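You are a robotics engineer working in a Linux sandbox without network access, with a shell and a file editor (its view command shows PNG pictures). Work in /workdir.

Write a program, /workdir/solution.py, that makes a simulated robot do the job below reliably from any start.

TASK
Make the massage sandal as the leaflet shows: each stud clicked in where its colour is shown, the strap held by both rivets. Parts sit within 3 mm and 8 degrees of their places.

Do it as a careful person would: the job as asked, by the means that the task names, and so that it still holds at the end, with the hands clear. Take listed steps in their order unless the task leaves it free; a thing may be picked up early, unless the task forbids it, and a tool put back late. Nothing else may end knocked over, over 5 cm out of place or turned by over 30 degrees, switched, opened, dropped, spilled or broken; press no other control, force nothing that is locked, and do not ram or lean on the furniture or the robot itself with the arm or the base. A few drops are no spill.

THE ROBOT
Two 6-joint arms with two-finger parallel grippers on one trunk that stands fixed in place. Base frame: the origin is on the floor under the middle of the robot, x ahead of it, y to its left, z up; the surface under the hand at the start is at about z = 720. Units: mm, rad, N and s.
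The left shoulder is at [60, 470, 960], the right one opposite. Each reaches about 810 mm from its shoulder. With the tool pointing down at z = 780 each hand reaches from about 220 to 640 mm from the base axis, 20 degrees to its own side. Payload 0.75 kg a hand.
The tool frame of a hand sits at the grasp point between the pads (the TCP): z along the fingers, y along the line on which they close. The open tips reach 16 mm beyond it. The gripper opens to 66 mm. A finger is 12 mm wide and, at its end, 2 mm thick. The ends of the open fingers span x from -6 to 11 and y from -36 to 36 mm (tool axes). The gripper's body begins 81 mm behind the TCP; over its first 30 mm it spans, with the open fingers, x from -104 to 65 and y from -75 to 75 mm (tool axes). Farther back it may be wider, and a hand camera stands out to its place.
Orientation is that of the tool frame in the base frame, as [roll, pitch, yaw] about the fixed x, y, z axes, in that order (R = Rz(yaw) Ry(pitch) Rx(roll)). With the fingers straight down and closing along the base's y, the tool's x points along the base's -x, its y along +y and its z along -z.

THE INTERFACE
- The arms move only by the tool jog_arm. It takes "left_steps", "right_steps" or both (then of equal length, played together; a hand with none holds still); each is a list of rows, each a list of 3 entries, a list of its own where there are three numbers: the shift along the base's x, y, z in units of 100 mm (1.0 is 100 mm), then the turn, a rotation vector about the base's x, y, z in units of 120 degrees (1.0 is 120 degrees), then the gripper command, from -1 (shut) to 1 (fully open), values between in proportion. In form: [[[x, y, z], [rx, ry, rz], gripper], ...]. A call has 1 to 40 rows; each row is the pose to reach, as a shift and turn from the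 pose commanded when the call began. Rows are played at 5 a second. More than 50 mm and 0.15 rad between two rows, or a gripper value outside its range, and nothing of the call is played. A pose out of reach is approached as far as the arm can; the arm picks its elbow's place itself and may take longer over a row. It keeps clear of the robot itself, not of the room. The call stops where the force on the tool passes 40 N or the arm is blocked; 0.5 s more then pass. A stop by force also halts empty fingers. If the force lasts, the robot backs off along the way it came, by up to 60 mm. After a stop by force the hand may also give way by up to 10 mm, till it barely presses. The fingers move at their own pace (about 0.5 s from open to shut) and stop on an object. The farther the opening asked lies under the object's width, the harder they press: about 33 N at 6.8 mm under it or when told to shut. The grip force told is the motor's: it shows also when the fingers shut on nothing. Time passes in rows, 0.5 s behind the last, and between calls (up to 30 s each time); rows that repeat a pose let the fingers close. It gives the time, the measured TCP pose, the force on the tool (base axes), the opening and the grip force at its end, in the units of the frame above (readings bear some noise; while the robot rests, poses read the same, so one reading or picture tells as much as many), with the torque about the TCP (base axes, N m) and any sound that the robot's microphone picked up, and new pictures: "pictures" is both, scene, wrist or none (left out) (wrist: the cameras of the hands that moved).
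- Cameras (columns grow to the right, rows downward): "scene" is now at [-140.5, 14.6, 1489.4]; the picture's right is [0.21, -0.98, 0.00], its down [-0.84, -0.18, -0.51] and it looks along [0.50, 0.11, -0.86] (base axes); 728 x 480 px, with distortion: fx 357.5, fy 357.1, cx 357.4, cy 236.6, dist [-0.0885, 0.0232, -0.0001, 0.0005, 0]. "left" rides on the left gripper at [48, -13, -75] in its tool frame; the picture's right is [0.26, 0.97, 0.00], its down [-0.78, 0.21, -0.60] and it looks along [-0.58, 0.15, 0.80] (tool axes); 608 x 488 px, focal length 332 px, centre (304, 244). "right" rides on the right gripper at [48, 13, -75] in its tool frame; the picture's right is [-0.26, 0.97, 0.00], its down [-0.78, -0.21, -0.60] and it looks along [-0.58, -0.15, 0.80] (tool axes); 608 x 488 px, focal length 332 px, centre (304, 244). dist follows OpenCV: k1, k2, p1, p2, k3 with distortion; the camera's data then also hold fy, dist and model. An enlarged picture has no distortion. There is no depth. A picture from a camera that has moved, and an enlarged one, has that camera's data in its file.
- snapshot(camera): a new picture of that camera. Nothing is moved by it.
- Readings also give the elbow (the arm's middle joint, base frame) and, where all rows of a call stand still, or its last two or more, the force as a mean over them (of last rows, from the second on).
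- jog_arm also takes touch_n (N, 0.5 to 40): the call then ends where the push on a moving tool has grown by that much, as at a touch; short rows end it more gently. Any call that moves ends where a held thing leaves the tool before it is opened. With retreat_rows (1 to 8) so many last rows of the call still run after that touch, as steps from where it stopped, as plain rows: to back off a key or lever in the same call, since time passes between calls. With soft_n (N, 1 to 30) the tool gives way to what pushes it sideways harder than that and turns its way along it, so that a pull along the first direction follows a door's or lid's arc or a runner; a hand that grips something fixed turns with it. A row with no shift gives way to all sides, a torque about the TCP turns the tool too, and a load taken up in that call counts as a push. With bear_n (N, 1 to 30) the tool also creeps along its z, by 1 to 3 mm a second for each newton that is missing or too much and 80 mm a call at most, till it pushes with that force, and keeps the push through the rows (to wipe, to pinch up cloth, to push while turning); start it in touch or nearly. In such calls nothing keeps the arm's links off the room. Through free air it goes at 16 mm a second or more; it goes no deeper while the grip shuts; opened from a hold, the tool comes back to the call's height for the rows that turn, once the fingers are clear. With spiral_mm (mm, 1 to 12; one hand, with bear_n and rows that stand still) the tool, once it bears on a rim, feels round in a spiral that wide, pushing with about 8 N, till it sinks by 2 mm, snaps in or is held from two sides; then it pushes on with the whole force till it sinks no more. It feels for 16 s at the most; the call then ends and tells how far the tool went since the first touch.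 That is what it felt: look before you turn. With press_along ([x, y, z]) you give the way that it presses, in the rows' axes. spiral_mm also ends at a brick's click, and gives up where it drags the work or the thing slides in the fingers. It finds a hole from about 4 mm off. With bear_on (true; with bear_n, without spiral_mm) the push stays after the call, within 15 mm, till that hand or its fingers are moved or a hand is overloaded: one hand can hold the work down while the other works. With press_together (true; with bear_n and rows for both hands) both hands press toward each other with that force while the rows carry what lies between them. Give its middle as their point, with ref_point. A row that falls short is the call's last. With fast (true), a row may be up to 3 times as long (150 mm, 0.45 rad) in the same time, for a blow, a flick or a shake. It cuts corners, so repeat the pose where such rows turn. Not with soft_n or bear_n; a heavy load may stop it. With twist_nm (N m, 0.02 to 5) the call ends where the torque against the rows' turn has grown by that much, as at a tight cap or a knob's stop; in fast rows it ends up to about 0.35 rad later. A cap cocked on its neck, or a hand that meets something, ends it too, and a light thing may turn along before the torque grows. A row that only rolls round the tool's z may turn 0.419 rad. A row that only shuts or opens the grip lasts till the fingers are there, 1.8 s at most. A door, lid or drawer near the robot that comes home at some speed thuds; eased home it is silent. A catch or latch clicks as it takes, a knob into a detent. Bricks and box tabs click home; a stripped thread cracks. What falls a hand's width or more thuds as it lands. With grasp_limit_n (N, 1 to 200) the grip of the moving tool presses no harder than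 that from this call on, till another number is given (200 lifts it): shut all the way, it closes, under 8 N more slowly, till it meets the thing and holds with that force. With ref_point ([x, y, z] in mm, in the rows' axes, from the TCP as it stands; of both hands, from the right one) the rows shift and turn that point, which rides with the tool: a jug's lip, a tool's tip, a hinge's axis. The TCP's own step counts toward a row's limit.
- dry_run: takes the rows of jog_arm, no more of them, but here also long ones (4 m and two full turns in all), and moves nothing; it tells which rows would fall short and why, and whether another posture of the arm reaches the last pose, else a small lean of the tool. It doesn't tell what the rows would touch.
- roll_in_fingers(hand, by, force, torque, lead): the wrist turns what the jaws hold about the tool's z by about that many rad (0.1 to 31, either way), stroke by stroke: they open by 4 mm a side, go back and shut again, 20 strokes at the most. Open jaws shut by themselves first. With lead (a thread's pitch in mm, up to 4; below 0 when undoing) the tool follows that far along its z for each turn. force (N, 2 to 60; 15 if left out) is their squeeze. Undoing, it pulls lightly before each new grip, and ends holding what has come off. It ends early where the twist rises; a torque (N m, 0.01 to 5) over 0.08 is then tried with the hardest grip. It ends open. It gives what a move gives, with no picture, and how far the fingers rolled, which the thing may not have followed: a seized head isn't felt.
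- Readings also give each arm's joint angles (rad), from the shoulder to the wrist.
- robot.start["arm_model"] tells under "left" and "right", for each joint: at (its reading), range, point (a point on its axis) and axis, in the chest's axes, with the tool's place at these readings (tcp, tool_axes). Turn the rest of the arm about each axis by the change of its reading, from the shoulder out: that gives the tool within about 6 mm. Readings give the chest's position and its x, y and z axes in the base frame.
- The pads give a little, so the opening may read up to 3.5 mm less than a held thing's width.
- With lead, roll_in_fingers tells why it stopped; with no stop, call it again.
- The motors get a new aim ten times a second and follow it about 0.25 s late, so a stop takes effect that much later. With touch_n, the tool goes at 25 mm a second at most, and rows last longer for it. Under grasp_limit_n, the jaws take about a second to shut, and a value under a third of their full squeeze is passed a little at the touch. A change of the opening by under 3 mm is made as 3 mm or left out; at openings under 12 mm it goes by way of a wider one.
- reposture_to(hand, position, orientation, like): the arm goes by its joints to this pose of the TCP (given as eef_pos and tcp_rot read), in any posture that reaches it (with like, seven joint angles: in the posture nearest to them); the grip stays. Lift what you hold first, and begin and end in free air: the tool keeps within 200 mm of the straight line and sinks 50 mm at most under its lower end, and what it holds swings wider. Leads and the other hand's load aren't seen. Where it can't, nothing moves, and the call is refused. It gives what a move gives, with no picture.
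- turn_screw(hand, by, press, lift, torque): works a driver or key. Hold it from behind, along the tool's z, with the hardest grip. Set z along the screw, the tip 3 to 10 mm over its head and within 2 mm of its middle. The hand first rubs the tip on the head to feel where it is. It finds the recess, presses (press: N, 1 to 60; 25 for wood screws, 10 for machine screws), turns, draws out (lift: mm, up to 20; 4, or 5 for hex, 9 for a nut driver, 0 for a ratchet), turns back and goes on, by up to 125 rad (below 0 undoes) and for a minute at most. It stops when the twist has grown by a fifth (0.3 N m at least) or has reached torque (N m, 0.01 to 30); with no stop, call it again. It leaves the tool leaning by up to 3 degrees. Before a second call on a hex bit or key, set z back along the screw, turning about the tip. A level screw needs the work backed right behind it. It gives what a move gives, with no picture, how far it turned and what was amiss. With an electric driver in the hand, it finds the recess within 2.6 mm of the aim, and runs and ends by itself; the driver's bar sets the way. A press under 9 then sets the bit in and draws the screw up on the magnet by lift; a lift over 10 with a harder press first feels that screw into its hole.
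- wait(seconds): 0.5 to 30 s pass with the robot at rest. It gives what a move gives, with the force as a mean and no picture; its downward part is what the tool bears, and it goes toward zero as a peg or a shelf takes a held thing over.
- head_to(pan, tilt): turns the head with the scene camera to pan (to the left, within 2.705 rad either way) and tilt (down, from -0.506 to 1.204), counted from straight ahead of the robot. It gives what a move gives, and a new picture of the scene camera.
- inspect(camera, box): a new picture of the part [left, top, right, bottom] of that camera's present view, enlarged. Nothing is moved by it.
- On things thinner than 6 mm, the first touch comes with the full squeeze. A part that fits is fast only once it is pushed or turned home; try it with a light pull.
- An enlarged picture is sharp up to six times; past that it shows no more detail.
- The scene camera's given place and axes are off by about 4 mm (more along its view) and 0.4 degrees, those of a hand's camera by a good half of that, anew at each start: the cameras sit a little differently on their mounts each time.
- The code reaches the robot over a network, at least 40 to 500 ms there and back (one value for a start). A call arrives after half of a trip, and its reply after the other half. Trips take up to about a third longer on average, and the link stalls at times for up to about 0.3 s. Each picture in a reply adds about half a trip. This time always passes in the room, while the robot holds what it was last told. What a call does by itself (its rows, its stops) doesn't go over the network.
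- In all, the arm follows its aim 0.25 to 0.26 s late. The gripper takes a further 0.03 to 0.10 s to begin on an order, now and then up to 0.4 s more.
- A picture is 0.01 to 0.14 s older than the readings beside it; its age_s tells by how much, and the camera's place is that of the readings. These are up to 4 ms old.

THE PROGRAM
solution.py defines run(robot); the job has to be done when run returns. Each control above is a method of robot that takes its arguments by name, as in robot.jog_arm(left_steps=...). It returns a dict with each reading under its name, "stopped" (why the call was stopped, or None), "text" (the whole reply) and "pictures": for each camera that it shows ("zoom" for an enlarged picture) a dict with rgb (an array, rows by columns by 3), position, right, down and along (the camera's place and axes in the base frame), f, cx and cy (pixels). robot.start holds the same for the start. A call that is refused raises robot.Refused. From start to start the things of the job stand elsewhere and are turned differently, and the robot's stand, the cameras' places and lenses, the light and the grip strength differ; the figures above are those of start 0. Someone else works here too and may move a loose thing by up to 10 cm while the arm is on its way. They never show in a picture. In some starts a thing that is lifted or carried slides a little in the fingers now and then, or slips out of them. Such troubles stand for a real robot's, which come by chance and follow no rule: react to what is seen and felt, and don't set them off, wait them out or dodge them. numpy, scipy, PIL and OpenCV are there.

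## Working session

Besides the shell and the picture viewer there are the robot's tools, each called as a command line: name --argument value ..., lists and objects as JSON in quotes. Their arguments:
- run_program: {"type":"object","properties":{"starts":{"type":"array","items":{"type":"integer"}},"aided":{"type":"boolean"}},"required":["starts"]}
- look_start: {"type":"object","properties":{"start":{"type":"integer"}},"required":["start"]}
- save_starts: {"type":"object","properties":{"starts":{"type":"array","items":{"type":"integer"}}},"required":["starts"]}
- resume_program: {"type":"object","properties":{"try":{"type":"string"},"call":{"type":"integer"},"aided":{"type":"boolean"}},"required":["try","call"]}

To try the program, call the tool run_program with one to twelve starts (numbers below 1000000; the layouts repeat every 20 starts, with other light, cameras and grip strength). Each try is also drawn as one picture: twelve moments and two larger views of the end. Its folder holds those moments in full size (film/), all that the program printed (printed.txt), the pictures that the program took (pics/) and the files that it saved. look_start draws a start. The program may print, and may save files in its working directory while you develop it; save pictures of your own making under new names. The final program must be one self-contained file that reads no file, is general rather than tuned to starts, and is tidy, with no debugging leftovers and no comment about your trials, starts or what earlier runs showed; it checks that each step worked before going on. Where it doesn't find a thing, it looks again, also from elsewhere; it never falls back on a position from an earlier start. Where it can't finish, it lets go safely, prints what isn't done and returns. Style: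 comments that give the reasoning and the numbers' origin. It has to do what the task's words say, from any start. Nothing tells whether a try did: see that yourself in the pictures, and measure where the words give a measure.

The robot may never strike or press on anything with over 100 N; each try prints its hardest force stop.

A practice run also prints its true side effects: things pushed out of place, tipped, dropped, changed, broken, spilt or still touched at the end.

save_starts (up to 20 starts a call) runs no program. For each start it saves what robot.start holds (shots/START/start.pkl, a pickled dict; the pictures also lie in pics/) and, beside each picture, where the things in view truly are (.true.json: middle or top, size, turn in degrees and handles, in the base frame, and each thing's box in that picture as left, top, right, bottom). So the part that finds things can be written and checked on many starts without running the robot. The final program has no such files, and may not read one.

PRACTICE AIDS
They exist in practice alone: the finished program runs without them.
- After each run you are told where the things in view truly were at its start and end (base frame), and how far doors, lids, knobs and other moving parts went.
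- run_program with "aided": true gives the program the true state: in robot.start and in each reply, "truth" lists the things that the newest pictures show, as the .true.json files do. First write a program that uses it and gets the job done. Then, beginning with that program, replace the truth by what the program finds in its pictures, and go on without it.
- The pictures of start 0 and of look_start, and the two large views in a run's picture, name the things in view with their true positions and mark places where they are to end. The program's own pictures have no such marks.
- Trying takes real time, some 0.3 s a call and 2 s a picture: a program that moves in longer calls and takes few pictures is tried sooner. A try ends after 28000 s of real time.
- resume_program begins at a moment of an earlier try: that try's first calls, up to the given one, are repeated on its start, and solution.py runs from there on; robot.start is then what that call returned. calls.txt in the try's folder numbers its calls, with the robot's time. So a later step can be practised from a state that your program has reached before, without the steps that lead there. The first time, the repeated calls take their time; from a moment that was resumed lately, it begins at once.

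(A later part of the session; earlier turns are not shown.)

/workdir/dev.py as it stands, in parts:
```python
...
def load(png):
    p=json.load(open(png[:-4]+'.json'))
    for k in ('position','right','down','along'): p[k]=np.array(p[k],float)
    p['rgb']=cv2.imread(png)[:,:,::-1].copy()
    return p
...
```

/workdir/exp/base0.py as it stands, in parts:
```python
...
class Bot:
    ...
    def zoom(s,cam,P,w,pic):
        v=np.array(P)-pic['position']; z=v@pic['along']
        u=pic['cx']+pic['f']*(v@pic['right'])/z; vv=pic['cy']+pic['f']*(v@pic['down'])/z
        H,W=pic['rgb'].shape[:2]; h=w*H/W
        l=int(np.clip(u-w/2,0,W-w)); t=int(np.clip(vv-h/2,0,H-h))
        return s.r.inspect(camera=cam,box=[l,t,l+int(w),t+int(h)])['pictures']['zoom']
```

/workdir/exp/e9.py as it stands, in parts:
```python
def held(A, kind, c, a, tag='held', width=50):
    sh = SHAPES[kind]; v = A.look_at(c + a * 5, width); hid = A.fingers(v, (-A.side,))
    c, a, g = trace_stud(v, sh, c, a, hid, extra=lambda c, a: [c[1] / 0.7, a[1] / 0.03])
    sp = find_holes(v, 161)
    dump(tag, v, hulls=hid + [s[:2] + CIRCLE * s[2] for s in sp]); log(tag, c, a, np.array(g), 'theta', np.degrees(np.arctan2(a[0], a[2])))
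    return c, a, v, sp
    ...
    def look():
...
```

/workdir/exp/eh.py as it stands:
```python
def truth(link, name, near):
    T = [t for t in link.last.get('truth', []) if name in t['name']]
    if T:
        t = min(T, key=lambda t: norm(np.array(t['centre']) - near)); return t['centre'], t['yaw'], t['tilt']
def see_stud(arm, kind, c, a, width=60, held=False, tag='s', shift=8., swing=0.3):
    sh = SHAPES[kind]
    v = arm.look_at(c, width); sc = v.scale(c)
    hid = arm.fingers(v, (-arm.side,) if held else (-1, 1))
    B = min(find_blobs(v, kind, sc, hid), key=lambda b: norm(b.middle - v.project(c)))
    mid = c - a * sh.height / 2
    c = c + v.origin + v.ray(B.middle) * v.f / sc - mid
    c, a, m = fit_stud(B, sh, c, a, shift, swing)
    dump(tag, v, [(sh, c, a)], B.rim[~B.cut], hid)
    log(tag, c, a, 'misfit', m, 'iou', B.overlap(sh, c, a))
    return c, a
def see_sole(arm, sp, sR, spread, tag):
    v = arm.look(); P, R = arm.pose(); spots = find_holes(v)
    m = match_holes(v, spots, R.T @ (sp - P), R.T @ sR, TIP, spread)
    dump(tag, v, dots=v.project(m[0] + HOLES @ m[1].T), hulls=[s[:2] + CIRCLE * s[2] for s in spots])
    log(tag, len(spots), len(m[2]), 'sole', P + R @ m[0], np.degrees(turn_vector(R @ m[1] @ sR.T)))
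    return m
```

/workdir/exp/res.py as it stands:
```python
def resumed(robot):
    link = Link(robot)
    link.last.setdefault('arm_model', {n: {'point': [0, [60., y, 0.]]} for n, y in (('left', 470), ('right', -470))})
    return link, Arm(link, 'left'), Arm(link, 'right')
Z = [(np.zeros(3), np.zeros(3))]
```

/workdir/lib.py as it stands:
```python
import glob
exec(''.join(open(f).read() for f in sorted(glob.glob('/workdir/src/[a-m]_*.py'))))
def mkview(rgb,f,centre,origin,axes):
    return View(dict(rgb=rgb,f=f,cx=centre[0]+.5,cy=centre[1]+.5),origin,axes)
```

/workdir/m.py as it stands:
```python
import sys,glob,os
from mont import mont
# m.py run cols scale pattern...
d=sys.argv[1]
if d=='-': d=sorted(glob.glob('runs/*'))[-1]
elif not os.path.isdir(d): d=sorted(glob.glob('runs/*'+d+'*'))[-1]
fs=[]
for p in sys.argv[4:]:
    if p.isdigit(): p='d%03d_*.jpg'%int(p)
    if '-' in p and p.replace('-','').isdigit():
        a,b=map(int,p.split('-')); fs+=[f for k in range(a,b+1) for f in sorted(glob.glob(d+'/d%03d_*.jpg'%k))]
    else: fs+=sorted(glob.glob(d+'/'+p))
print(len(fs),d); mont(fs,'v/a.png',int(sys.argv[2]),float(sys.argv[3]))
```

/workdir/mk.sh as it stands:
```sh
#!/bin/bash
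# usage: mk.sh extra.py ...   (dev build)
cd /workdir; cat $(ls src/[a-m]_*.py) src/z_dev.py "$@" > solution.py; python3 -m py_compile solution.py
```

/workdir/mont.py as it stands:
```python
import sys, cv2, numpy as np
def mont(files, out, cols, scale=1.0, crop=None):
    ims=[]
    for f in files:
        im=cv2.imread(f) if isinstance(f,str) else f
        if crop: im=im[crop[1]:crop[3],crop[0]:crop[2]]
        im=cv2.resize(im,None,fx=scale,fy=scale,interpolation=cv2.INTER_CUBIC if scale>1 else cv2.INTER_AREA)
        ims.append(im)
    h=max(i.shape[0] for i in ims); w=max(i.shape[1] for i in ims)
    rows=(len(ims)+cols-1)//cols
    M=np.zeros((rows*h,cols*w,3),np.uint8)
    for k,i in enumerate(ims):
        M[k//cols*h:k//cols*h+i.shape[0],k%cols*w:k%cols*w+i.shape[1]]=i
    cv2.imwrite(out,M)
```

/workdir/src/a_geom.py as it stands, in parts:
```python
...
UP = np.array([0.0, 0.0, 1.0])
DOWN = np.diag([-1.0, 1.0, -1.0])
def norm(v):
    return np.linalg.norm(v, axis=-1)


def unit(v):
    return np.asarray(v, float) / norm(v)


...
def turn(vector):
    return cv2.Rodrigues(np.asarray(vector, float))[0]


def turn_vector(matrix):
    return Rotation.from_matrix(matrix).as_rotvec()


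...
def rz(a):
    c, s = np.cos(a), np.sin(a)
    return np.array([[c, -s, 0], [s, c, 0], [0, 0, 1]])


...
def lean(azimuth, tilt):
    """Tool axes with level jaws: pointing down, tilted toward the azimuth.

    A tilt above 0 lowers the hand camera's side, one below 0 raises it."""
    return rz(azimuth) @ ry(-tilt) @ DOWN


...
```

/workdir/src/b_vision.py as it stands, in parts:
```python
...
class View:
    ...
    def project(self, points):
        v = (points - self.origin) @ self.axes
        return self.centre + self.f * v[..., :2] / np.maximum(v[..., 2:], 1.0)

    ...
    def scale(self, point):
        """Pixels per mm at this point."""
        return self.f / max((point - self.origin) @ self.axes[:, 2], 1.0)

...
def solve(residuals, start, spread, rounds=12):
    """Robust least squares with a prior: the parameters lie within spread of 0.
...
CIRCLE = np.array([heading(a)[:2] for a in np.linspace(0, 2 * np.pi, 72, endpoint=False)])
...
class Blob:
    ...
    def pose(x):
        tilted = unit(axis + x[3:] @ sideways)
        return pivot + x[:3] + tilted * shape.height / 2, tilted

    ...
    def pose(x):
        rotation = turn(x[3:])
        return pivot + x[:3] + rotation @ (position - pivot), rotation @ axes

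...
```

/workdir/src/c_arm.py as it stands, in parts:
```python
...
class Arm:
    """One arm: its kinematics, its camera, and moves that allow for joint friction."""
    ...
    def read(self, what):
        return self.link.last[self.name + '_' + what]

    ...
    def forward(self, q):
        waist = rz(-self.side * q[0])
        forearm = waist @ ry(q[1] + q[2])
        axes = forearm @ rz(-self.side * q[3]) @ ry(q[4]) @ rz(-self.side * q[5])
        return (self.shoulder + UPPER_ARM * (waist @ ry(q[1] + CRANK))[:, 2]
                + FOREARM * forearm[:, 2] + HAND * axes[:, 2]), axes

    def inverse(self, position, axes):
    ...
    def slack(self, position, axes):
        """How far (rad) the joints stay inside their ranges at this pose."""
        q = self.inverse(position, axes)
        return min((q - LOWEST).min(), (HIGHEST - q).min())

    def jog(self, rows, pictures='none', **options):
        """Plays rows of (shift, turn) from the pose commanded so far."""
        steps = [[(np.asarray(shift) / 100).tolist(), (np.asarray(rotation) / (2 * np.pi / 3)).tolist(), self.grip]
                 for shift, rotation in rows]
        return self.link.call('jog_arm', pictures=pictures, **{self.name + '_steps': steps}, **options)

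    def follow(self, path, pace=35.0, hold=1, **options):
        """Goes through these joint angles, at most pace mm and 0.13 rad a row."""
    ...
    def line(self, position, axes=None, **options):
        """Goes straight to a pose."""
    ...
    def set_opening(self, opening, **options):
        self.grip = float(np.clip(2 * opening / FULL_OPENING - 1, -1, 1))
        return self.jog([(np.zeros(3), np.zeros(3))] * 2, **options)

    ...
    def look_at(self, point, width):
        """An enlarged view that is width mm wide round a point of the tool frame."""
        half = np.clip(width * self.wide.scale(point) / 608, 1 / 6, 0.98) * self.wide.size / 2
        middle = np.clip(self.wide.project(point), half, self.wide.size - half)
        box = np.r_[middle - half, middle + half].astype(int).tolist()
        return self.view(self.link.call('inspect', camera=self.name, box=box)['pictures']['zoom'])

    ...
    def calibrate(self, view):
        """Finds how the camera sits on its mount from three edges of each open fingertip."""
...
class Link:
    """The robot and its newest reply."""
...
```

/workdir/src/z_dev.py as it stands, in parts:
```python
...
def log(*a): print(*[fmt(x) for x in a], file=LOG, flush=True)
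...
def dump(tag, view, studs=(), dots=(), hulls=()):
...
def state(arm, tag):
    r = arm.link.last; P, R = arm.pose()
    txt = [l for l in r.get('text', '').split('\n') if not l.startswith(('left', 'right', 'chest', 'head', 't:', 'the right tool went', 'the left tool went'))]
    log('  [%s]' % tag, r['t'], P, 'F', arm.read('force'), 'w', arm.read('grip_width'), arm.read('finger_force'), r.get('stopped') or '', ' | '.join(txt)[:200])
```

```bash
cd /workdir && cat > t_kp.py <<'E'
from lib import *
class Lk: last={'arm_model':{'right':{'point':[0,[60.,-470,0]]}},'chest position':[0,0,960.]}
A=Arm(Lk,'right')
def jac(q):
    p,R=A.forward(q); J=[]
    for d in np.eye(6)*1e-5:
        p2,R2=A.forward(q+d); J.append(np.r_[(p2-p)/1000,turn_vector(R2@R.T)]/1e-5)
    return np.array(J).T
for f in sorted(glob.glob('runs/011*/rec.npy')):
    X=[];Y=[]
    for rec,(P,R) in zip(np.load(f),[(np.array([430., -120, 850]), lean(1.5, 0.87)), (np.array([450., -260, 850]), lean(0.2, 0.0))]):
        J=jac(A.inverse(P,R)); M=np.linalg.inv(J.T)[:3]
        e=rec[:,:6]-rec[:,12:18]; e-=e.mean(0); F=rec[:,18:]-rec[:,18:].mean(0)
        X.append((-M[None]*e[:,None]).reshape(-1,6)); Y.append(F.ravel())
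        tau=-(F@J[:3]); print([round(np.polyfit(e[:,j],tau[:,j],1)[0]) for j in range(3)], np.round(tau.std(0),2)[:3], np.round(np.ptp(tau,axis=0),2)[:3])
    X=np.vstack(X);Y=np.concatenate(Y); k=np.linalg.lstsq(X,Y,rcond=None)[0]; print(k.round(0),Y.std(),(Y-X@k).std())
E
python3 t_kp.py
```

```text
[5, 56, 85] [0.34 0.84 0.65] [1.33 2.6  2.41]
[10, 35, 17] [0.23 0.63 0.68] [1.03 2.4  2.65]
[  5.  31.  28.   4. -69. -25.] 1.3746869437290088 0.9728856425628536
[14, 53, 103] [0.32 0.85 0.62] [1.76 3.34 2.32]
[45, 34, 46] [0.24 0.6  0.7 ] [1.04 2.29 3.04]
[ 14.  41.  54. -16. -58.  -9.] 1.4294816949461375 0.9498576519453285
```

```bash
cd /workdir && cat >> exp/res.py <<'E'
def jac(A, q):
    p, R = A.forward(q); J = []
    for d in np.eye(6) * 1e-5:
        p2, R2 = A.forward(q + d); J.append(np.r_[(p2 - p) / 1000, turn_vector(R2 @ R.T)] / 1e-5)
    return np.array(J).T
E
cat > exp/e10.py <<'E'
def run(robot):
    link, L, A = resumed(robot); A.mount = np.array([2.56, -1.53, -1.54]); A.grip = -1.0
    state(A, 'start'); H = np.array([498., -81, 754])
    for n, rows in ((3, 3), (3, 3), (3, 3), (3, 5)):
        A.jog(Z * rows, bear_n=n, press_along=[0, 0, -1]); state(A, 'bear%d' % n)
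    A.set_opening(26, pictures='wrist'); state(A, 'open'); log(truth(link, 'red', H), truth(link, 'sole', H))
    A.lead = A.band * [0, 1, 0, 0, 0, 0]
    A.line(A.pose()[0] + UP * 6); state(A, 'up')
    A.line(np.array([494.0, -87.3, 777.0]), pictures='wrist'); state(A, 'down'); log(truth(link, 'red', H), truth(link, 'sole', H))
    A.set_opening(0, pictures='wrist'); state(A, 'shut')
    A.look(); held(A, 'red', np.array([10.2, -.4, 16.8]), unit([.79, 0, .61]))
    q0 = A.inverse(*A.pose()); J = jac(A, q0); aim = q0.copy(); kp = np.array([100, 65, 227, 20, 60, 20.])
    for n in (5, 10, 15, 20, 25, 30, 0):
        new = q0 + J.T @ [0, 0, -n, 0, 0, 0] / kp
        p0, a0 = A.forward(aim); rows = []
        m = 3 if n else 12
        for k in range(1, m + 1):
            p1, a1 = A.forward(aim + (new - aim) * k / m); rows.append((p1 - p0, turn_vector(a1 @ a0.T)))
        aim = new; A.jog(rows + rows[-1:] * 2, pictures='wrist'); state(A, 'press%d' % n); log(truth(link, 'red', H), truth(link, 'sole', H))
        log('    e', (aim - A.inverse(*A.pose())) * 1000, 'tau', -J.T @ np.r_[A.read('force'), A.read('torque')])
        if link.last['stopped']: break
    log(link.last.keys())
    A.line(A.pose()[0] + UP * 3, pictures='wrist'); state(A, 'pull'); log(truth(link, 'red', H), truth(link, 'sole', H))
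    A.set_opening(30); state(A, 'open')
    A.line(A.pose()[0] + UP * 20, pictures='both'); state(A, 'up'); log(truth(link, 'red', H))
E
./mk.sh exp/eh.py exp/res.py exp/e9.py exp/e10.py
```

```text
(no output)
```

resume_program --try "013_start1" --call 20 --aided true

```text
start 1: the program ran to its end; ended at 56 s after 16 calls; force stops 1, the hardest at 45 N; side effects: none; picture: runs/016_start1/film.png
truly, at the start (base frame, mm): wooden sandal sole middle [472.0, 0.0, 742.0], turned -90.0 degrees; black sandal strap middle [339.0, 54.0, 763.0], turned -18.0 degrees; large red massage stud middle [420.0, 210.0, 747.0], turned -90.0 degrees; medium yellow massage stud middle [370.0, 260.0, 746.0], turned -90.0 degrees; small blue massage stud middle [420.0, -210.0, 746.0], turned -90.0 degrees; large red massage stud middle [540.0, -210.0, 740.0], turned 88.0 degrees; medium yellow massage stud middle [537.0, 178.0, 738.0], turned -80.0 degrees; small blue massage stud middle [384.0, 155.0, 736.0], turned 49.0 degrees; medium yellow massage stud middle [517.0, -245.0, 738.0], turned -35.0 degrees; large red massage stud middle [488.0, 319.0, 741.0], turned 81.0 degrees; medium yellow massage stud middle [434.0, -305.0, 738.0], turned 5.0 degrees; small blue massage stud middle [420.0, 260.0, 746.0], turned -90.0 degrees; brass rivet middle [335.0, -180.0, 736.0], turned 5.0 degrees; brass rivet middle [310.0, -242.0, 736.0], turned 19.0 degrees; grey work board middle [410.0, 0.0, 732.0], turned -90.0 degrees
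truly, at the end (base frame, mm): wooden sandal sole middle [471.0, -2.0, 742.0], turned -91.0 degrees; black sandal strap middle [339.0, 54.0, 763.0], turned -18.0 degrees; large red massage stud middle [420.0, 210.0, 747.0], turned -90.0 degrees; medium yellow massage stud middle [370.0, 260.0, 746.0], turned -90.0 degrees; small blue massage stud middle [420.0, -210.0, 746.0], turned -90.0 degrees; large red massage stud middle [494.0, -85.0, 756.0], turned 38.0 degrees; medium yellow massage stud middle [537.0, 177.0, 738.0], turned -80.0 degrees; small blue massage stud middle [384.0, 155.0, 736.0], turned 49.0 degrees; medium yellow massage stud middle [517.0, -246.0, 738.0], turned -35.0 degrees; large red massage stud middle [488.0, 319.0, 741.0], turned 81.0 degrees; medium yellow massage stud middle [434.0, -305.0, 738.0], turned 5.0 degrees; small blue massage stud middle [420.0, 260.0, 746.0], turned -90.0 degrees; brass rivet middle [335.0, -180.0, 736.0], turned 5.0 degrees; brass rivet middle [310.0, -242.0, 736.0], turned 19.0 degrees; grey work board middle [410.0, 0.0, 732.0], turned -90.0 degrees; cream brush cup middle [610.0, -370.0, 768.0], turned -90.0 degrees
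```

```bash
cd /workdir && ls -d runs/* | tail -1; cat $(ls -d runs/* | tail -1)/log.txt | cut -c1-300
```

```text
runs/016_start1
  [start] 32.3 [492.8, -87.9, 785.2] F [-2.7, -1.6, 1.7] w 18.1 33.2  
  [bear3] 33.9 [494.3, -87.1, 781.0] F [-3.0, -0.9, 4.1] w 18.1 33.1  
  [bear3] 35.2 [494.5, -86.9, 780.6] F [-3.4, -1.0, 5.8] w 18.1 32.8  
  [bear3] 36.6 [494.5, -86.9, 780.6] F [-2.9, -0.8, 4.8] w 18.1 32.6  
  [bear3] 38.4 [493.8, -87.2, 775.1] F [-0.6, -0.3, 2.4] w 18.1 32.5  
  [open] 39.6 [493.8, -87.2, 774.0] F [-3.8, -2.2, 4.1] w 26.0 0.1  
([495.0, -84.0, 757.0], 37.0, 0) ([471.0, -1.0, 742.0], -91.0, 0)
  [up] 40.9 [492.3, -88.6, 774.0] F [0.9, 1.2, -3.6] w 26.0 0.1  
  [down] 42.1 [494.9, -87.2, 777.4] F [0.3, -0.4, -3.0] w 26.0 0.0  
([495.0, -84.0, 757.0], 37.0, 0) ([471.0, -1.0, 742.0], -91.0, 0)
  [shut] 43.6 [495.3, -87.0, 778.2] F [-2.4, -0.2, 0.5] w 18.1 32.7  
held [9.72, -0.46, 16.73] [0.56, -0.05, 0.83] [0.3, 0.19] theta 33.8
  [press5] 46.1 [494.9, -87.5, 777.9] F [3.2, 2.1, 8.3] w 18.1 32.8  
([495.0, -84.0, 757.0], 37.0, 0) ([472.0, -1.0, 742.0], -90.0, 0)
    e [0.35, 43.89, 5.63, -20.6, -6.94, 7.58] tau [0.36, 5.39, 3.73, -1.28, -0.24, -0.04]
  [press10] 48.0 [494.2, -87.8, 777.5] F [6.3, 6.9, 18.3] w 18.1 33.4  heard: snap
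([495.0, -84.0, 756.0], 37.0, 0) ([472.0, -1.0, 742.0], -90.0, 0)
    e [-1.05, 90.22, 5.22, -49.61, -7.2, 17.77] tau [-0.58, 12.16, 8.55, -2.79, -0.77, 0.16]
  [press15] 50.0 [494.0, -89.2, 775.0] F [9.5, 8.1, 24.9] w 18.2 32.8  
([495.0, -85.0, 756.0], 38.0, 0) ([472.0, -2.0, 742.0], -91.0, 0)
    e [-0.56, 131.65, 10.37, -67.31, -8.92, 22.9] tau [0.13, 16.42, 11.55, -3.79, -0.83, 0.09]
  [press20] 51.6 [493.6, -89.6, 774.1] F [0.8, 0.2, 1.0] w 18.1 33.4 stopped in row 4 (right hand): the force on the tool passed its limit at 45 N (the readings are from after the stop); the commanded pose is now the measured one stops so far: 1, the hardest at 45 N | stopped in row 4 (right hand): 
([495.0, -85.0, 756.0], 38.0, 0) ([472.0, -2.0, 742.0], -91.0, 0)
    e [0.13, 173.73, 14.37, -97.08, -15.86, 17.31] tau [0.24, 0.6, 0.45, -0.11, 0.11, -0.05]
dict_keys(['stopped', 'text', 't', 'left_eef_pos', 'left_tcp_rot', 'left_force', 'left_torque', 'left_grip_width', 'left_finger_force', 'left_joint angles', 'left_elbow', 'right_eef_pos', 'right_tcp_rot', 'right_force', 'right_torque', 'right_grip_width', 'right_finger_force', 'right_joint angles', 
  [pull] 52.9 [493.0, -90.0, 774.0] F [6.7, 5.6, -0.2] w 18.1 33.0  stops so far: 1, the hardest at 45 N
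([494.0, -85.0, 756.0], 38.0, 0) ([471.0, -2.0, 742.0], -91.0, 0)
  [open] 54.9 [493.0, -89.9, 774.1] F [0.4, 0.4, -0.6] w 30.0 0.1  stops so far: 1, the hardest at 45 N
  [up] 56.1 [490.3, -92.7, 781.3] F [4.1, 2.9, -3.3] w 30.0 0.0  stops so far: 1, the hardest at 45 N
([494.0, -85.0, 756.0], 38.0, 0)
```

```bash
cd /workdir
ls runs/002_start1/pics/*zoom.png; python3 - <<'E'
import glob,sys
sys.path.insert(0,'/workdir')
from mont import mont
mont(sorted(glob.glob('/workdir/runs/002_start1/pics/*zoom.png')),'/workdir/v/a.png',4,0.5)
E
```

```text
runs/002_start1/pics/007_zoom.png
runs/002_start1/pics/008_zoom.png
runs/002_start1/pics/009_zoom.png
runs/002_start1/pics/010_zoom.png
runs/002_start1/pics/011_zoom.png
runs/002_start1/pics/012_zoom.png
runs/002_start1/pics/013_zoom.png
runs/002_start1/pics/014_zoom.png
runs/002_start1/pics/015_zoom.png
runs/002_start1/pics/016_zoom.png
```

View /workdir/v/a.png

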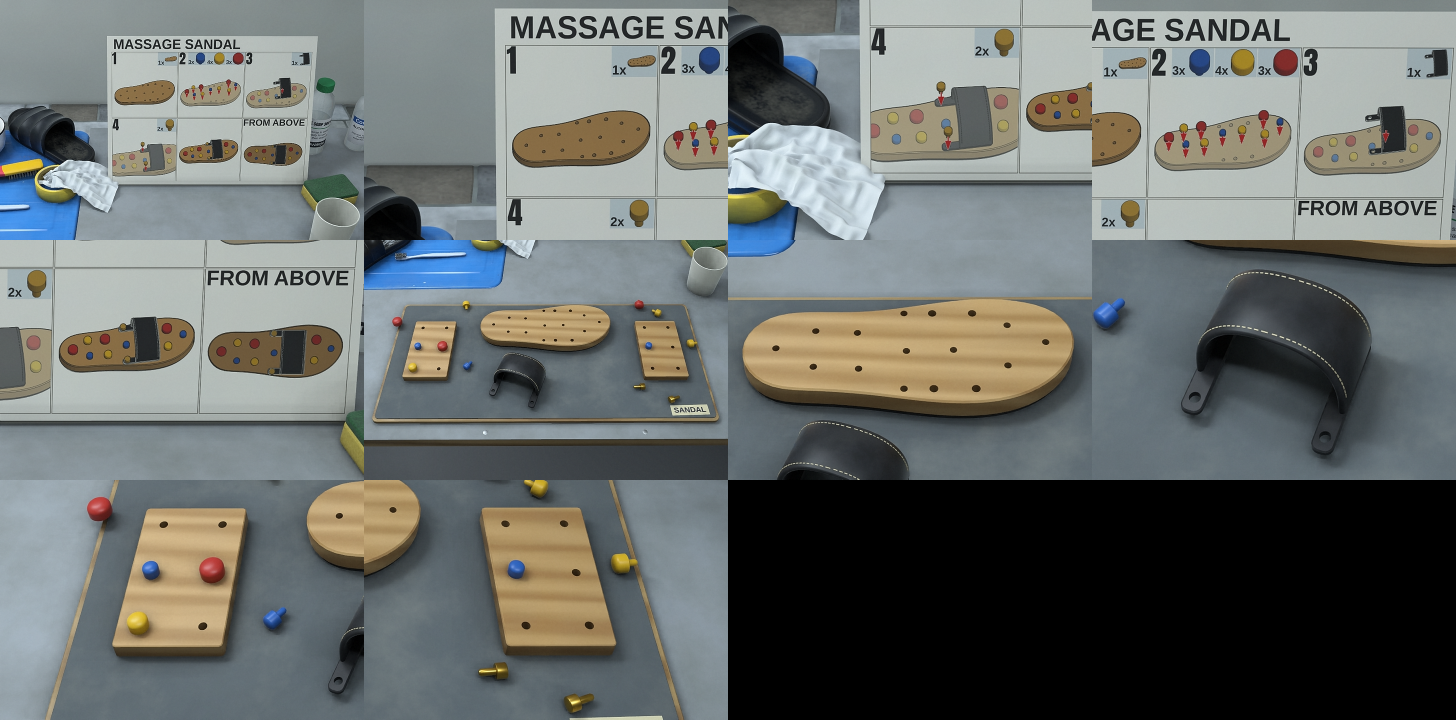

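```bash
cd /workdir && cat > exp/e11.py <<'E'
def run(robot):
    link = Link(robot); L, A = Arm(link, 'left'), Arm(link, 'right')
    log('calib', A.calibrate(A.look()), A.mount, L.calibrate(L.look()), L.mount)
    out = []; c = np.array([339., 54, 760])
    A.line(np.array([300., -500, 1000]))
    def shot(arm, az, tilt, want):
        R = lean(az, tilt); T = c - R @ want; q = arm.inverse(T, R); log(az, tilt, T, q)
        if arm.slack(T, R) < -.05: return
        arm.follow([arm.inverse(T + UP * 70, R)]); arm.line(T, R, pictures='wrist')
        v = arm.look(); z = arm.look_at(want, 135); dump('s', z)
        out.append((arm.pose(), z.rgb.astype(np.uint8), z.f, z.centre, z.origin, z.axes)); arm.line(T + UP * 70, R)
    for az, tilt, want in [(-1.88, 0.55, (0, 0, 110)), (-1.88, -0.1, (5, 0, 100)), (-0.31, 0.5, (0, 0, 110)), (-1.1, 0.3, (0, 0, 110)), (-3.45, 0.4, (0, 0, 110)), (-0.31, -0.3, (15, 0, 90))]:
        shot(L, az, tilt, np.array(want, float))
    L.follow([L.inverse(np.array([300., 500, 1000]), DOWN)])
    for az, tilt, want in [(1.26, 0.7, (-10, 0, 120)), (0.3, 0.6, (0, 0, 110))]:
        shot(A, az, tilt, np.array(want, float))
    pickle.dump(out, open('shots.pkl', 'wb'))
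E
./mk.sh exp/e11.py
```

```text
(no output)
```

run_program --starts '[1]' --aided true

```text
start 1: the program ran to its end; ended at 55 s after 26 calls; force stops 0; side effects: none; picture: runs/017_start1/film.png
truly, at the start (base frame, mm): wooden sandal sole middle [472.0, 0.0, 742.0], turned -90.0 degrees; black sandal strap middle [339.0, 54.0, 763.0], turned -18.0 degrees; large red massage stud middle [420.0, 210.0, 747.0], turned -90.0 degrees; medium yellow massage stud middle [370.0, 260.0, 746.0], turned -90.0 degrees; small blue massage stud middle [420.0, -210.0, 746.0], turned -90.0 degrees; large red massage stud middle [540.0, -210.0, 740.0], turned 88.0 degrees; medium yellow massage stud middle [537.0, 178.0, 738.0], turned -80.0 degrees; small blue massage stud middle [384.0, 155.0, 736.0], turned 49.0 degrees; medium yellow massage stud middle [517.0, -245.0, 738.0], turned -35.0 degrees; large red massage stud middle [488.0, 319.0, 741.0], turned 81.0 degrees; medium yellow massage stud middle [434.0, -305.0, 738.0], turned 5.0 degrees; small blue massage stud middle [420.0, 260.0, 746.0], turned -90.0 degrees; brass rivet middle [335.0, -180.0, 736.0], turned 5.0 degrees; brass rivet middle [310.0, -242.0, 736.0], turned 19.0 degrees; grey work board middle [410.0, 0.0, 732.0], turned -90.0 degrees
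truly, at the end (base frame, mm): wooden sandal sole middle [472.0, 0.0, 742.0], turned -90.0 degrees; black sandal strap middle [339.0, 54.0, 763.0], turned -18.0 degrees; large red massage stud middle [420.0, 210.0, 747.0], turned -90.0 degrees; medium yellow massage stud middle [370.0, 260.0, 746.0], turned -90.0 degrees; large red massage stud middle [540.0, -210.0, 740.0], turned 88.0 degrees; medium yellow massage stud middle [537.0, 178.0, 738.0], turned -80.0 degrees; small blue massage stud middle [384.0, 155.0, 736.0], turned 49.0 degrees; medium yellow massage stud middle [517.0, -245.0, 738.0], turned -35.0 degrees; large red massage stud middle [488.0, 319.0, 741.0], turned 81.0 degrees; small blue massage stud middle [420.0, 260.0, 746.0], turned -90.0 degrees; brass rivet middle [335.0, -180.0, 736.0], turned 5.0 degrees; brass rivet middle [310.0, -242.0, 736.0], turned 19.0 degrees; grey work board middle [410.0, 0.0, 732.0], turned -90.0 degrees
```

```bash
cd /workdir && cat $(ls -d runs/* | tail -1)/log.txt | cut -c1-330; python3 m.py - 3 1 1-30
```

```text
calib True [2.56, -1.53, -1.54] True [-1.54, 0.55, 0.95]
-1.88 0.55 [356.5, 108.77, 853.78] [0.67, 0.44, 1.79, 0.71, 0.84, -1.67]
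-1.88 -0.1 [334.45, 39.75, 859.0] [1.03, 0.7, 1.19, -0.08, 1.32, -0.83]
-0.31 0.5 [288.78, 70.09, 856.53] [1.22, 0.36, 1.89, -0.65, 0.68, 1.37]
-1.1 0.3 [324.25, 82.97, 865.09] [0.95, 0.35, 1.8, 0.07, 0.69, -0.19]
-3.45 0.4 [379.81, 41.0, 861.32] [0.85, 1.23, 0.2, 0.23, 2.05, -2.52]
-0.31 -0.3 [377.98, 41.51, 841.55] [0.87, 1.0, 0.7, 0.16, 1.7, 0.56]
1.26 0.7 [313.02, -26.88, 845.34] [0.98, 0.41, 1.95, 1.07, 0.2, -1.27]
0.3 0.6 [279.66, 35.65, 850.79] [1.34, 0.63, 1.46, -0.71, 0.85, 1.47]
6 runs/017_start1
```

View /workdir/v/a.png

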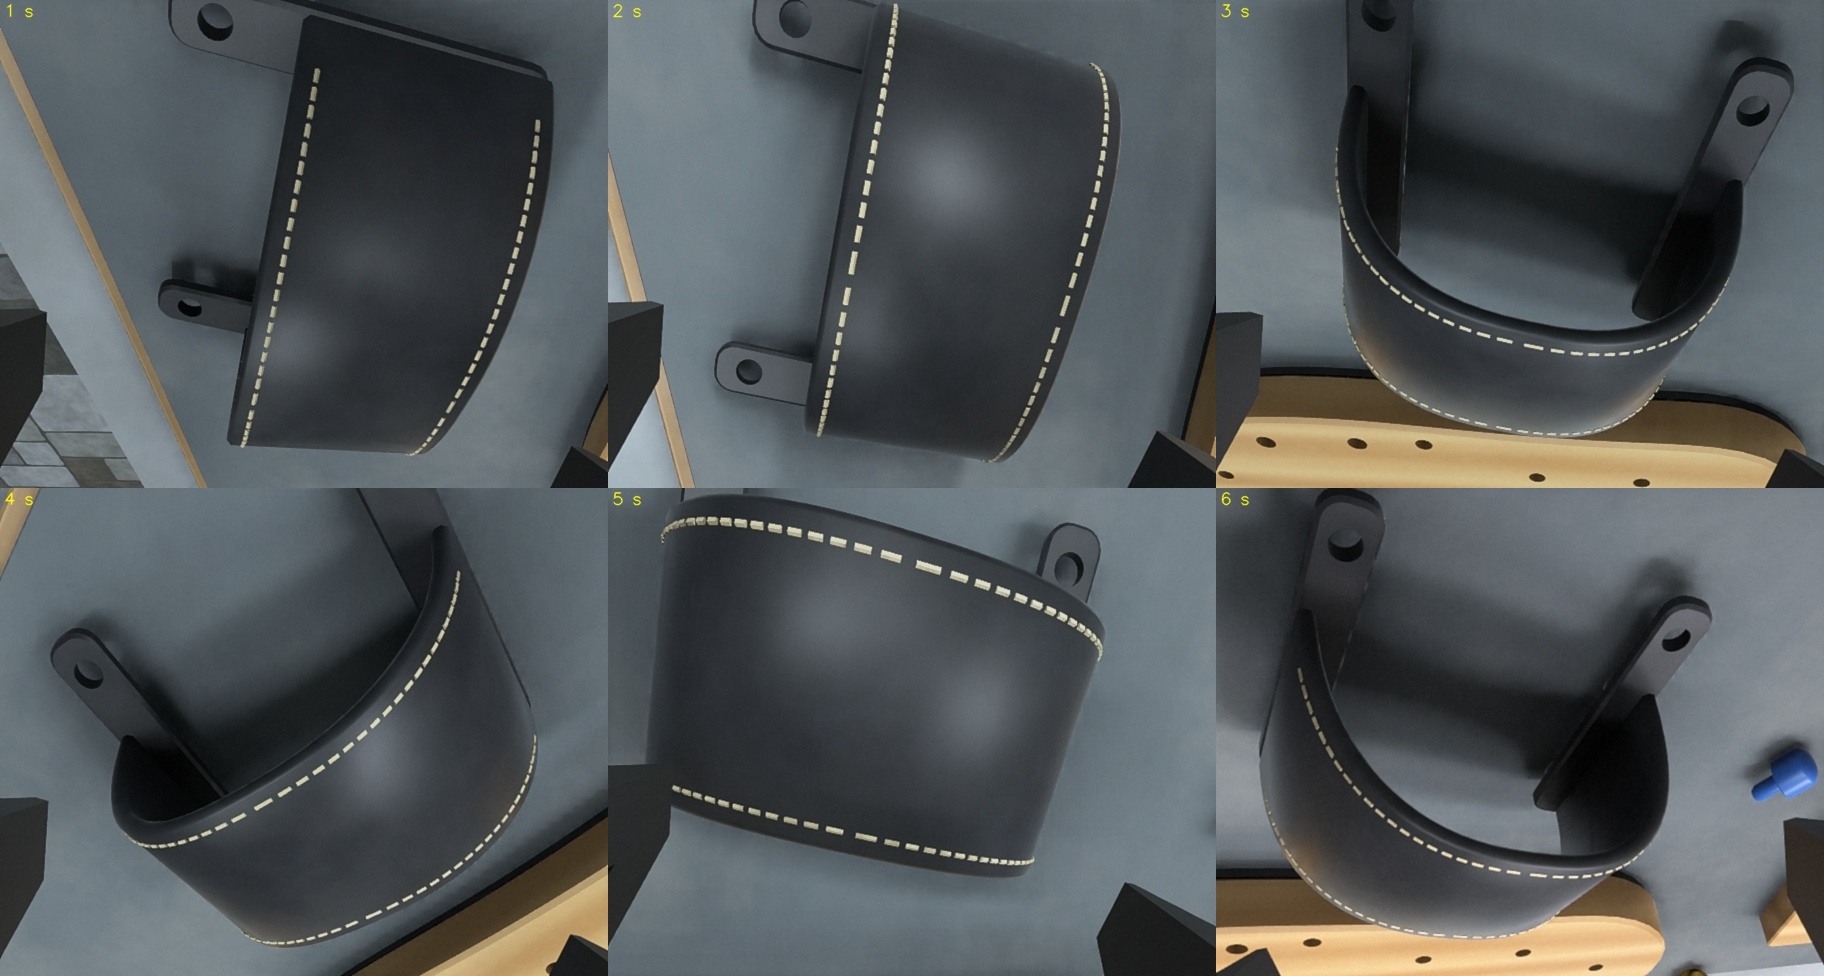

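```bash
cd /workdir && cat > t_strap.py <<'E'
from lib import *
import pickle
D=pickle.load(open('runs/017_start1/shots.pkl','rb'))
def stitches(v,sc):
    g=v.rgb.min(2); k=2*int(1.6*sc)+1
    base=cv2.morphologyEx(g,cv2.MORPH_OPEN,np.ones((k,k),np.uint8)); top=cv2.GaussianBlur(g-base,(0,0),.6)
    n,lab,st,ce=cv2.connectedComponentsWithStats(((top>50)&(base<90)&(v.rgb[...,0]<1.25*v.rgb[...,2]+20)).astype(np.uint8))
    return np.array([(*ce[k],st[k,4]) for k in range(1,n) if 3<st[k,4]<8*sc*sc])
lug={0:[((215,22),1),((189,303),-1)],1:[((187,18),1),((141,371),-1)],2:[((163,13),1),((536,110),-1)],3:[((89,186),1)],4:[((461,81),-1)],5:[((130,57),1),((460,149),-1)]}
lug[0]=[((215,22),1),((189,303),-1)]
A0=rz(np.radians(-18)); p0=np.array([339,54,739.])-A0@[24.5,0,0]
V=[]
for (P,R),rgb,f,ce,o,ax in D:
    v=mkview(rgb,f,ce,P+R@o,R@ax); V.append((v,stitches(v,v.scale(p0+UP*40))))
T=np.linspace(0.02,np.pi-.02,120)
def curve(x,t=T):
    u,a,h,z0,p,q,lean_=x
    z=z0+(h-z0)*np.abs(np.sin(t))**q
    return np.c_[u+lean_*(z-30)/30,a*np.sign(np.cos(t))*np.abs(np.cos(t))**p,z]
def dist(px,c):
    a,b=c[:-1],c[1:]; d=b-a; s=np.clip(((px[:,None]-a)*d).sum(2)/(d*d).sum(1),0,1)
    e=px[:,None]-a-s[...,None]*d; k=norm(e).argmin(1); i=np.arange(len(px))
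    return norm(e[i,k])*np.sign(e[i,k,0]*d[k,1]-e[i,k,1]*d[k,0]), T[k]+s[i,k]*(T[1]-T[0])
s0=np.array([14,42,56,4,.85,.85,0, 57,42,48,4,.85,.85,0])
def pose(x,i):
    y=x[14+6*i:20+6*i]; v=V[i][0]; Rr=turn(y[3:]); c=p0+[20,0,30]
    return c+y[:3]+Rr@(p0-c),Rr@A0
def res(x,noise,full=False):
    s=s0+x[:14]; r=[];out=[]
    for i,(v,S) in enumerate(V):
        p,A=pose(x,i); (d1,t1),(d2,t2)=[dist(S[:,:2],v.project(p+curve(s[k:k+7])@A.T)) for k in(0,7)]
        w=np.abs(d1)<np.abs(d2); d=np.where(w,d1,d2); r.append(d/noise); out.append((w,np.where(w,t1,t2),d))
        for px,sg in lug[i]: r.append((v.project(p+A@[-6,39*sg,4.2])-px)/noise*2)
    return out if full else np.concatenate(r)
x=np.zeros(14+6*len(V)); sp=np.r_[np.tile([4,3,4,1,.15,.15,2],2),np.tile([8,8,8,.05,.05,.05],len(V))]
for noise in (12,5,2,1,.6): x,r=solve(lambda x:res(x,noise),x,sp,15); print(noise,np.median(np.abs(r))*noise,np.round(s0+x[:14],2).tolist())
ims=[]
for i,((v,S),(w,t,d)) in enumerate(zip(V,res(x,1,True))):
    print(np.round(x[14+6*i:17+6*i],1),np.round(np.degrees(x[17+6*i:20+6*i]),1))
    if i in(1,4): 
        for side in(True,False): print('   ',np.round(np.degrees(np.sort(t[(w==side)&(np.abs(d)<2)])),1).tolist())
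    im=v.rgb[...,::-1].astype(np.uint8).copy(); p,A=pose(x,i); s=s0+x[:14]
    for k in(0,7): cv2.polylines(im,[np.int32(v.project(p+curve(s[k:k+7])@A.T)*16)],False,(0,255,0),1,cv2.LINE_AA,4)
    for sg in(1,-1):
        cv2.polylines(im,[np.int32(v.project(p+(np.c_[CIRCLE*3.3,np.zeros(72)]+[-6,39*sg,4.2])@A.T)*16)],True,(0,255,255),1,cv2.LINE_AA,4)
        cv2.polylines(im,[np.int32(v.project(p+np.array([[-14,32.5*sg,4.2],[61,32.5*sg,4.2],[61,45.5*sg,4.2],[-14,45.5*sg,4.2]])@A.T)*16)],True,(255,0,255),1,cv2.LINE_AA,4)
    for q in S: cv2.circle(im,(int(q[0]),int(q[1])),2,(0,0,255),-1)
    ims.append(im)
cv2.imwrite('v/a.png',np.vstack([np.hstack(ims[:3]),np.hstack(ims[3:])]))
E
time python3 t_strap.py
```

```text
12 1.7176039731423012 [8.87, 44.44, 61.44, 3.68, 0.74, 0.74, 3.01, 53.49, 46.99, 50.55, 3.96, 0.84, 0.83, 0.97]
5 0.5652389820326835 [13.17, 45.53, 60.87, 3.91, 0.81, 0.76, 0.76, 55.07, 47.26, 49.96, 3.97, 0.83, 0.89, 1.12]
2 0.26700938241877914 [14.13, 45.1, 61.17, 3.93, 0.82, 0.75, 0.69, 55.87, 46.49, 50.34, 3.98, 0.8, 0.89, 0.92]
1 0.1829546292805307 [14.36, 44.91, 61.32, 3.92, 0.81, 0.77, 0.7, 56.17, 46.06, 50.64, 3.96, 0.79, 0.89, 0.72]
0.6 0.14097053130632362 [14.44, 44.84, 61.75, 3.89, 0.81, 0.78, 0.69, 56.34, 45.71, 50.9, 3.92, 0.79, 0.88, 0.53]
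[ 2.5 -6.6  5. ] [-0.9  0.3  1.6]
[-5.2 -3.1 -0.7] [-1.1  0.5  1.9]
    [42.5, 46.5, 50.7, 54.8, 58.8, 62.9, 67.1, 71.1, 75.2, 79.4, 83.5, 88.0, 91.8, 95.6, 99.5, 103.5, 107.4, 111.2, 122.4]
    [20.6, 30.4, 36.2, 40.2, 44.2, 48.3, 52.2, 56.2, 60.3, 64.3, 68.3, 72.3, 76.3, 80.3, 84.3, 88.4, 92.0, 95.6, 99.5, 103.4, 107.2, 110.9, 114.9, 122.0, 133.2]
[-0.7  2.2 -3. ] [-2.4 -1.2  2.9]
[ 2.1 -6.4 -5.3] [-1.4 -2.9  2.6]
[-2.9 -3.5  0.7] [-0.7  0.3  1.4]
    [49.2, 59.1, 63.2, 67.3, 71.4, 75.6, 79.7, 83.8, 88.3, 92.1, 96.1, 100.1, 104.0, 108.1, 112.1, 116.0, 120.0, 123.9, 128.0, 133.6, 144.4, 164.6]
    [48.5, 59.8, 64.0, 68.0, 72.1, 76.1, 80.2, 84.2, 88.4, 91.9, 95.8, 99.6, 103.6, 107.5, 111.6, 115.4, 119.3, 123.3, 127.2, 131.4]
[-24.9   6.    8.5] [ 4.4  5.  -6.5]
real	0m33.770s
user	0m28.832s
sys	0m0.359s
```

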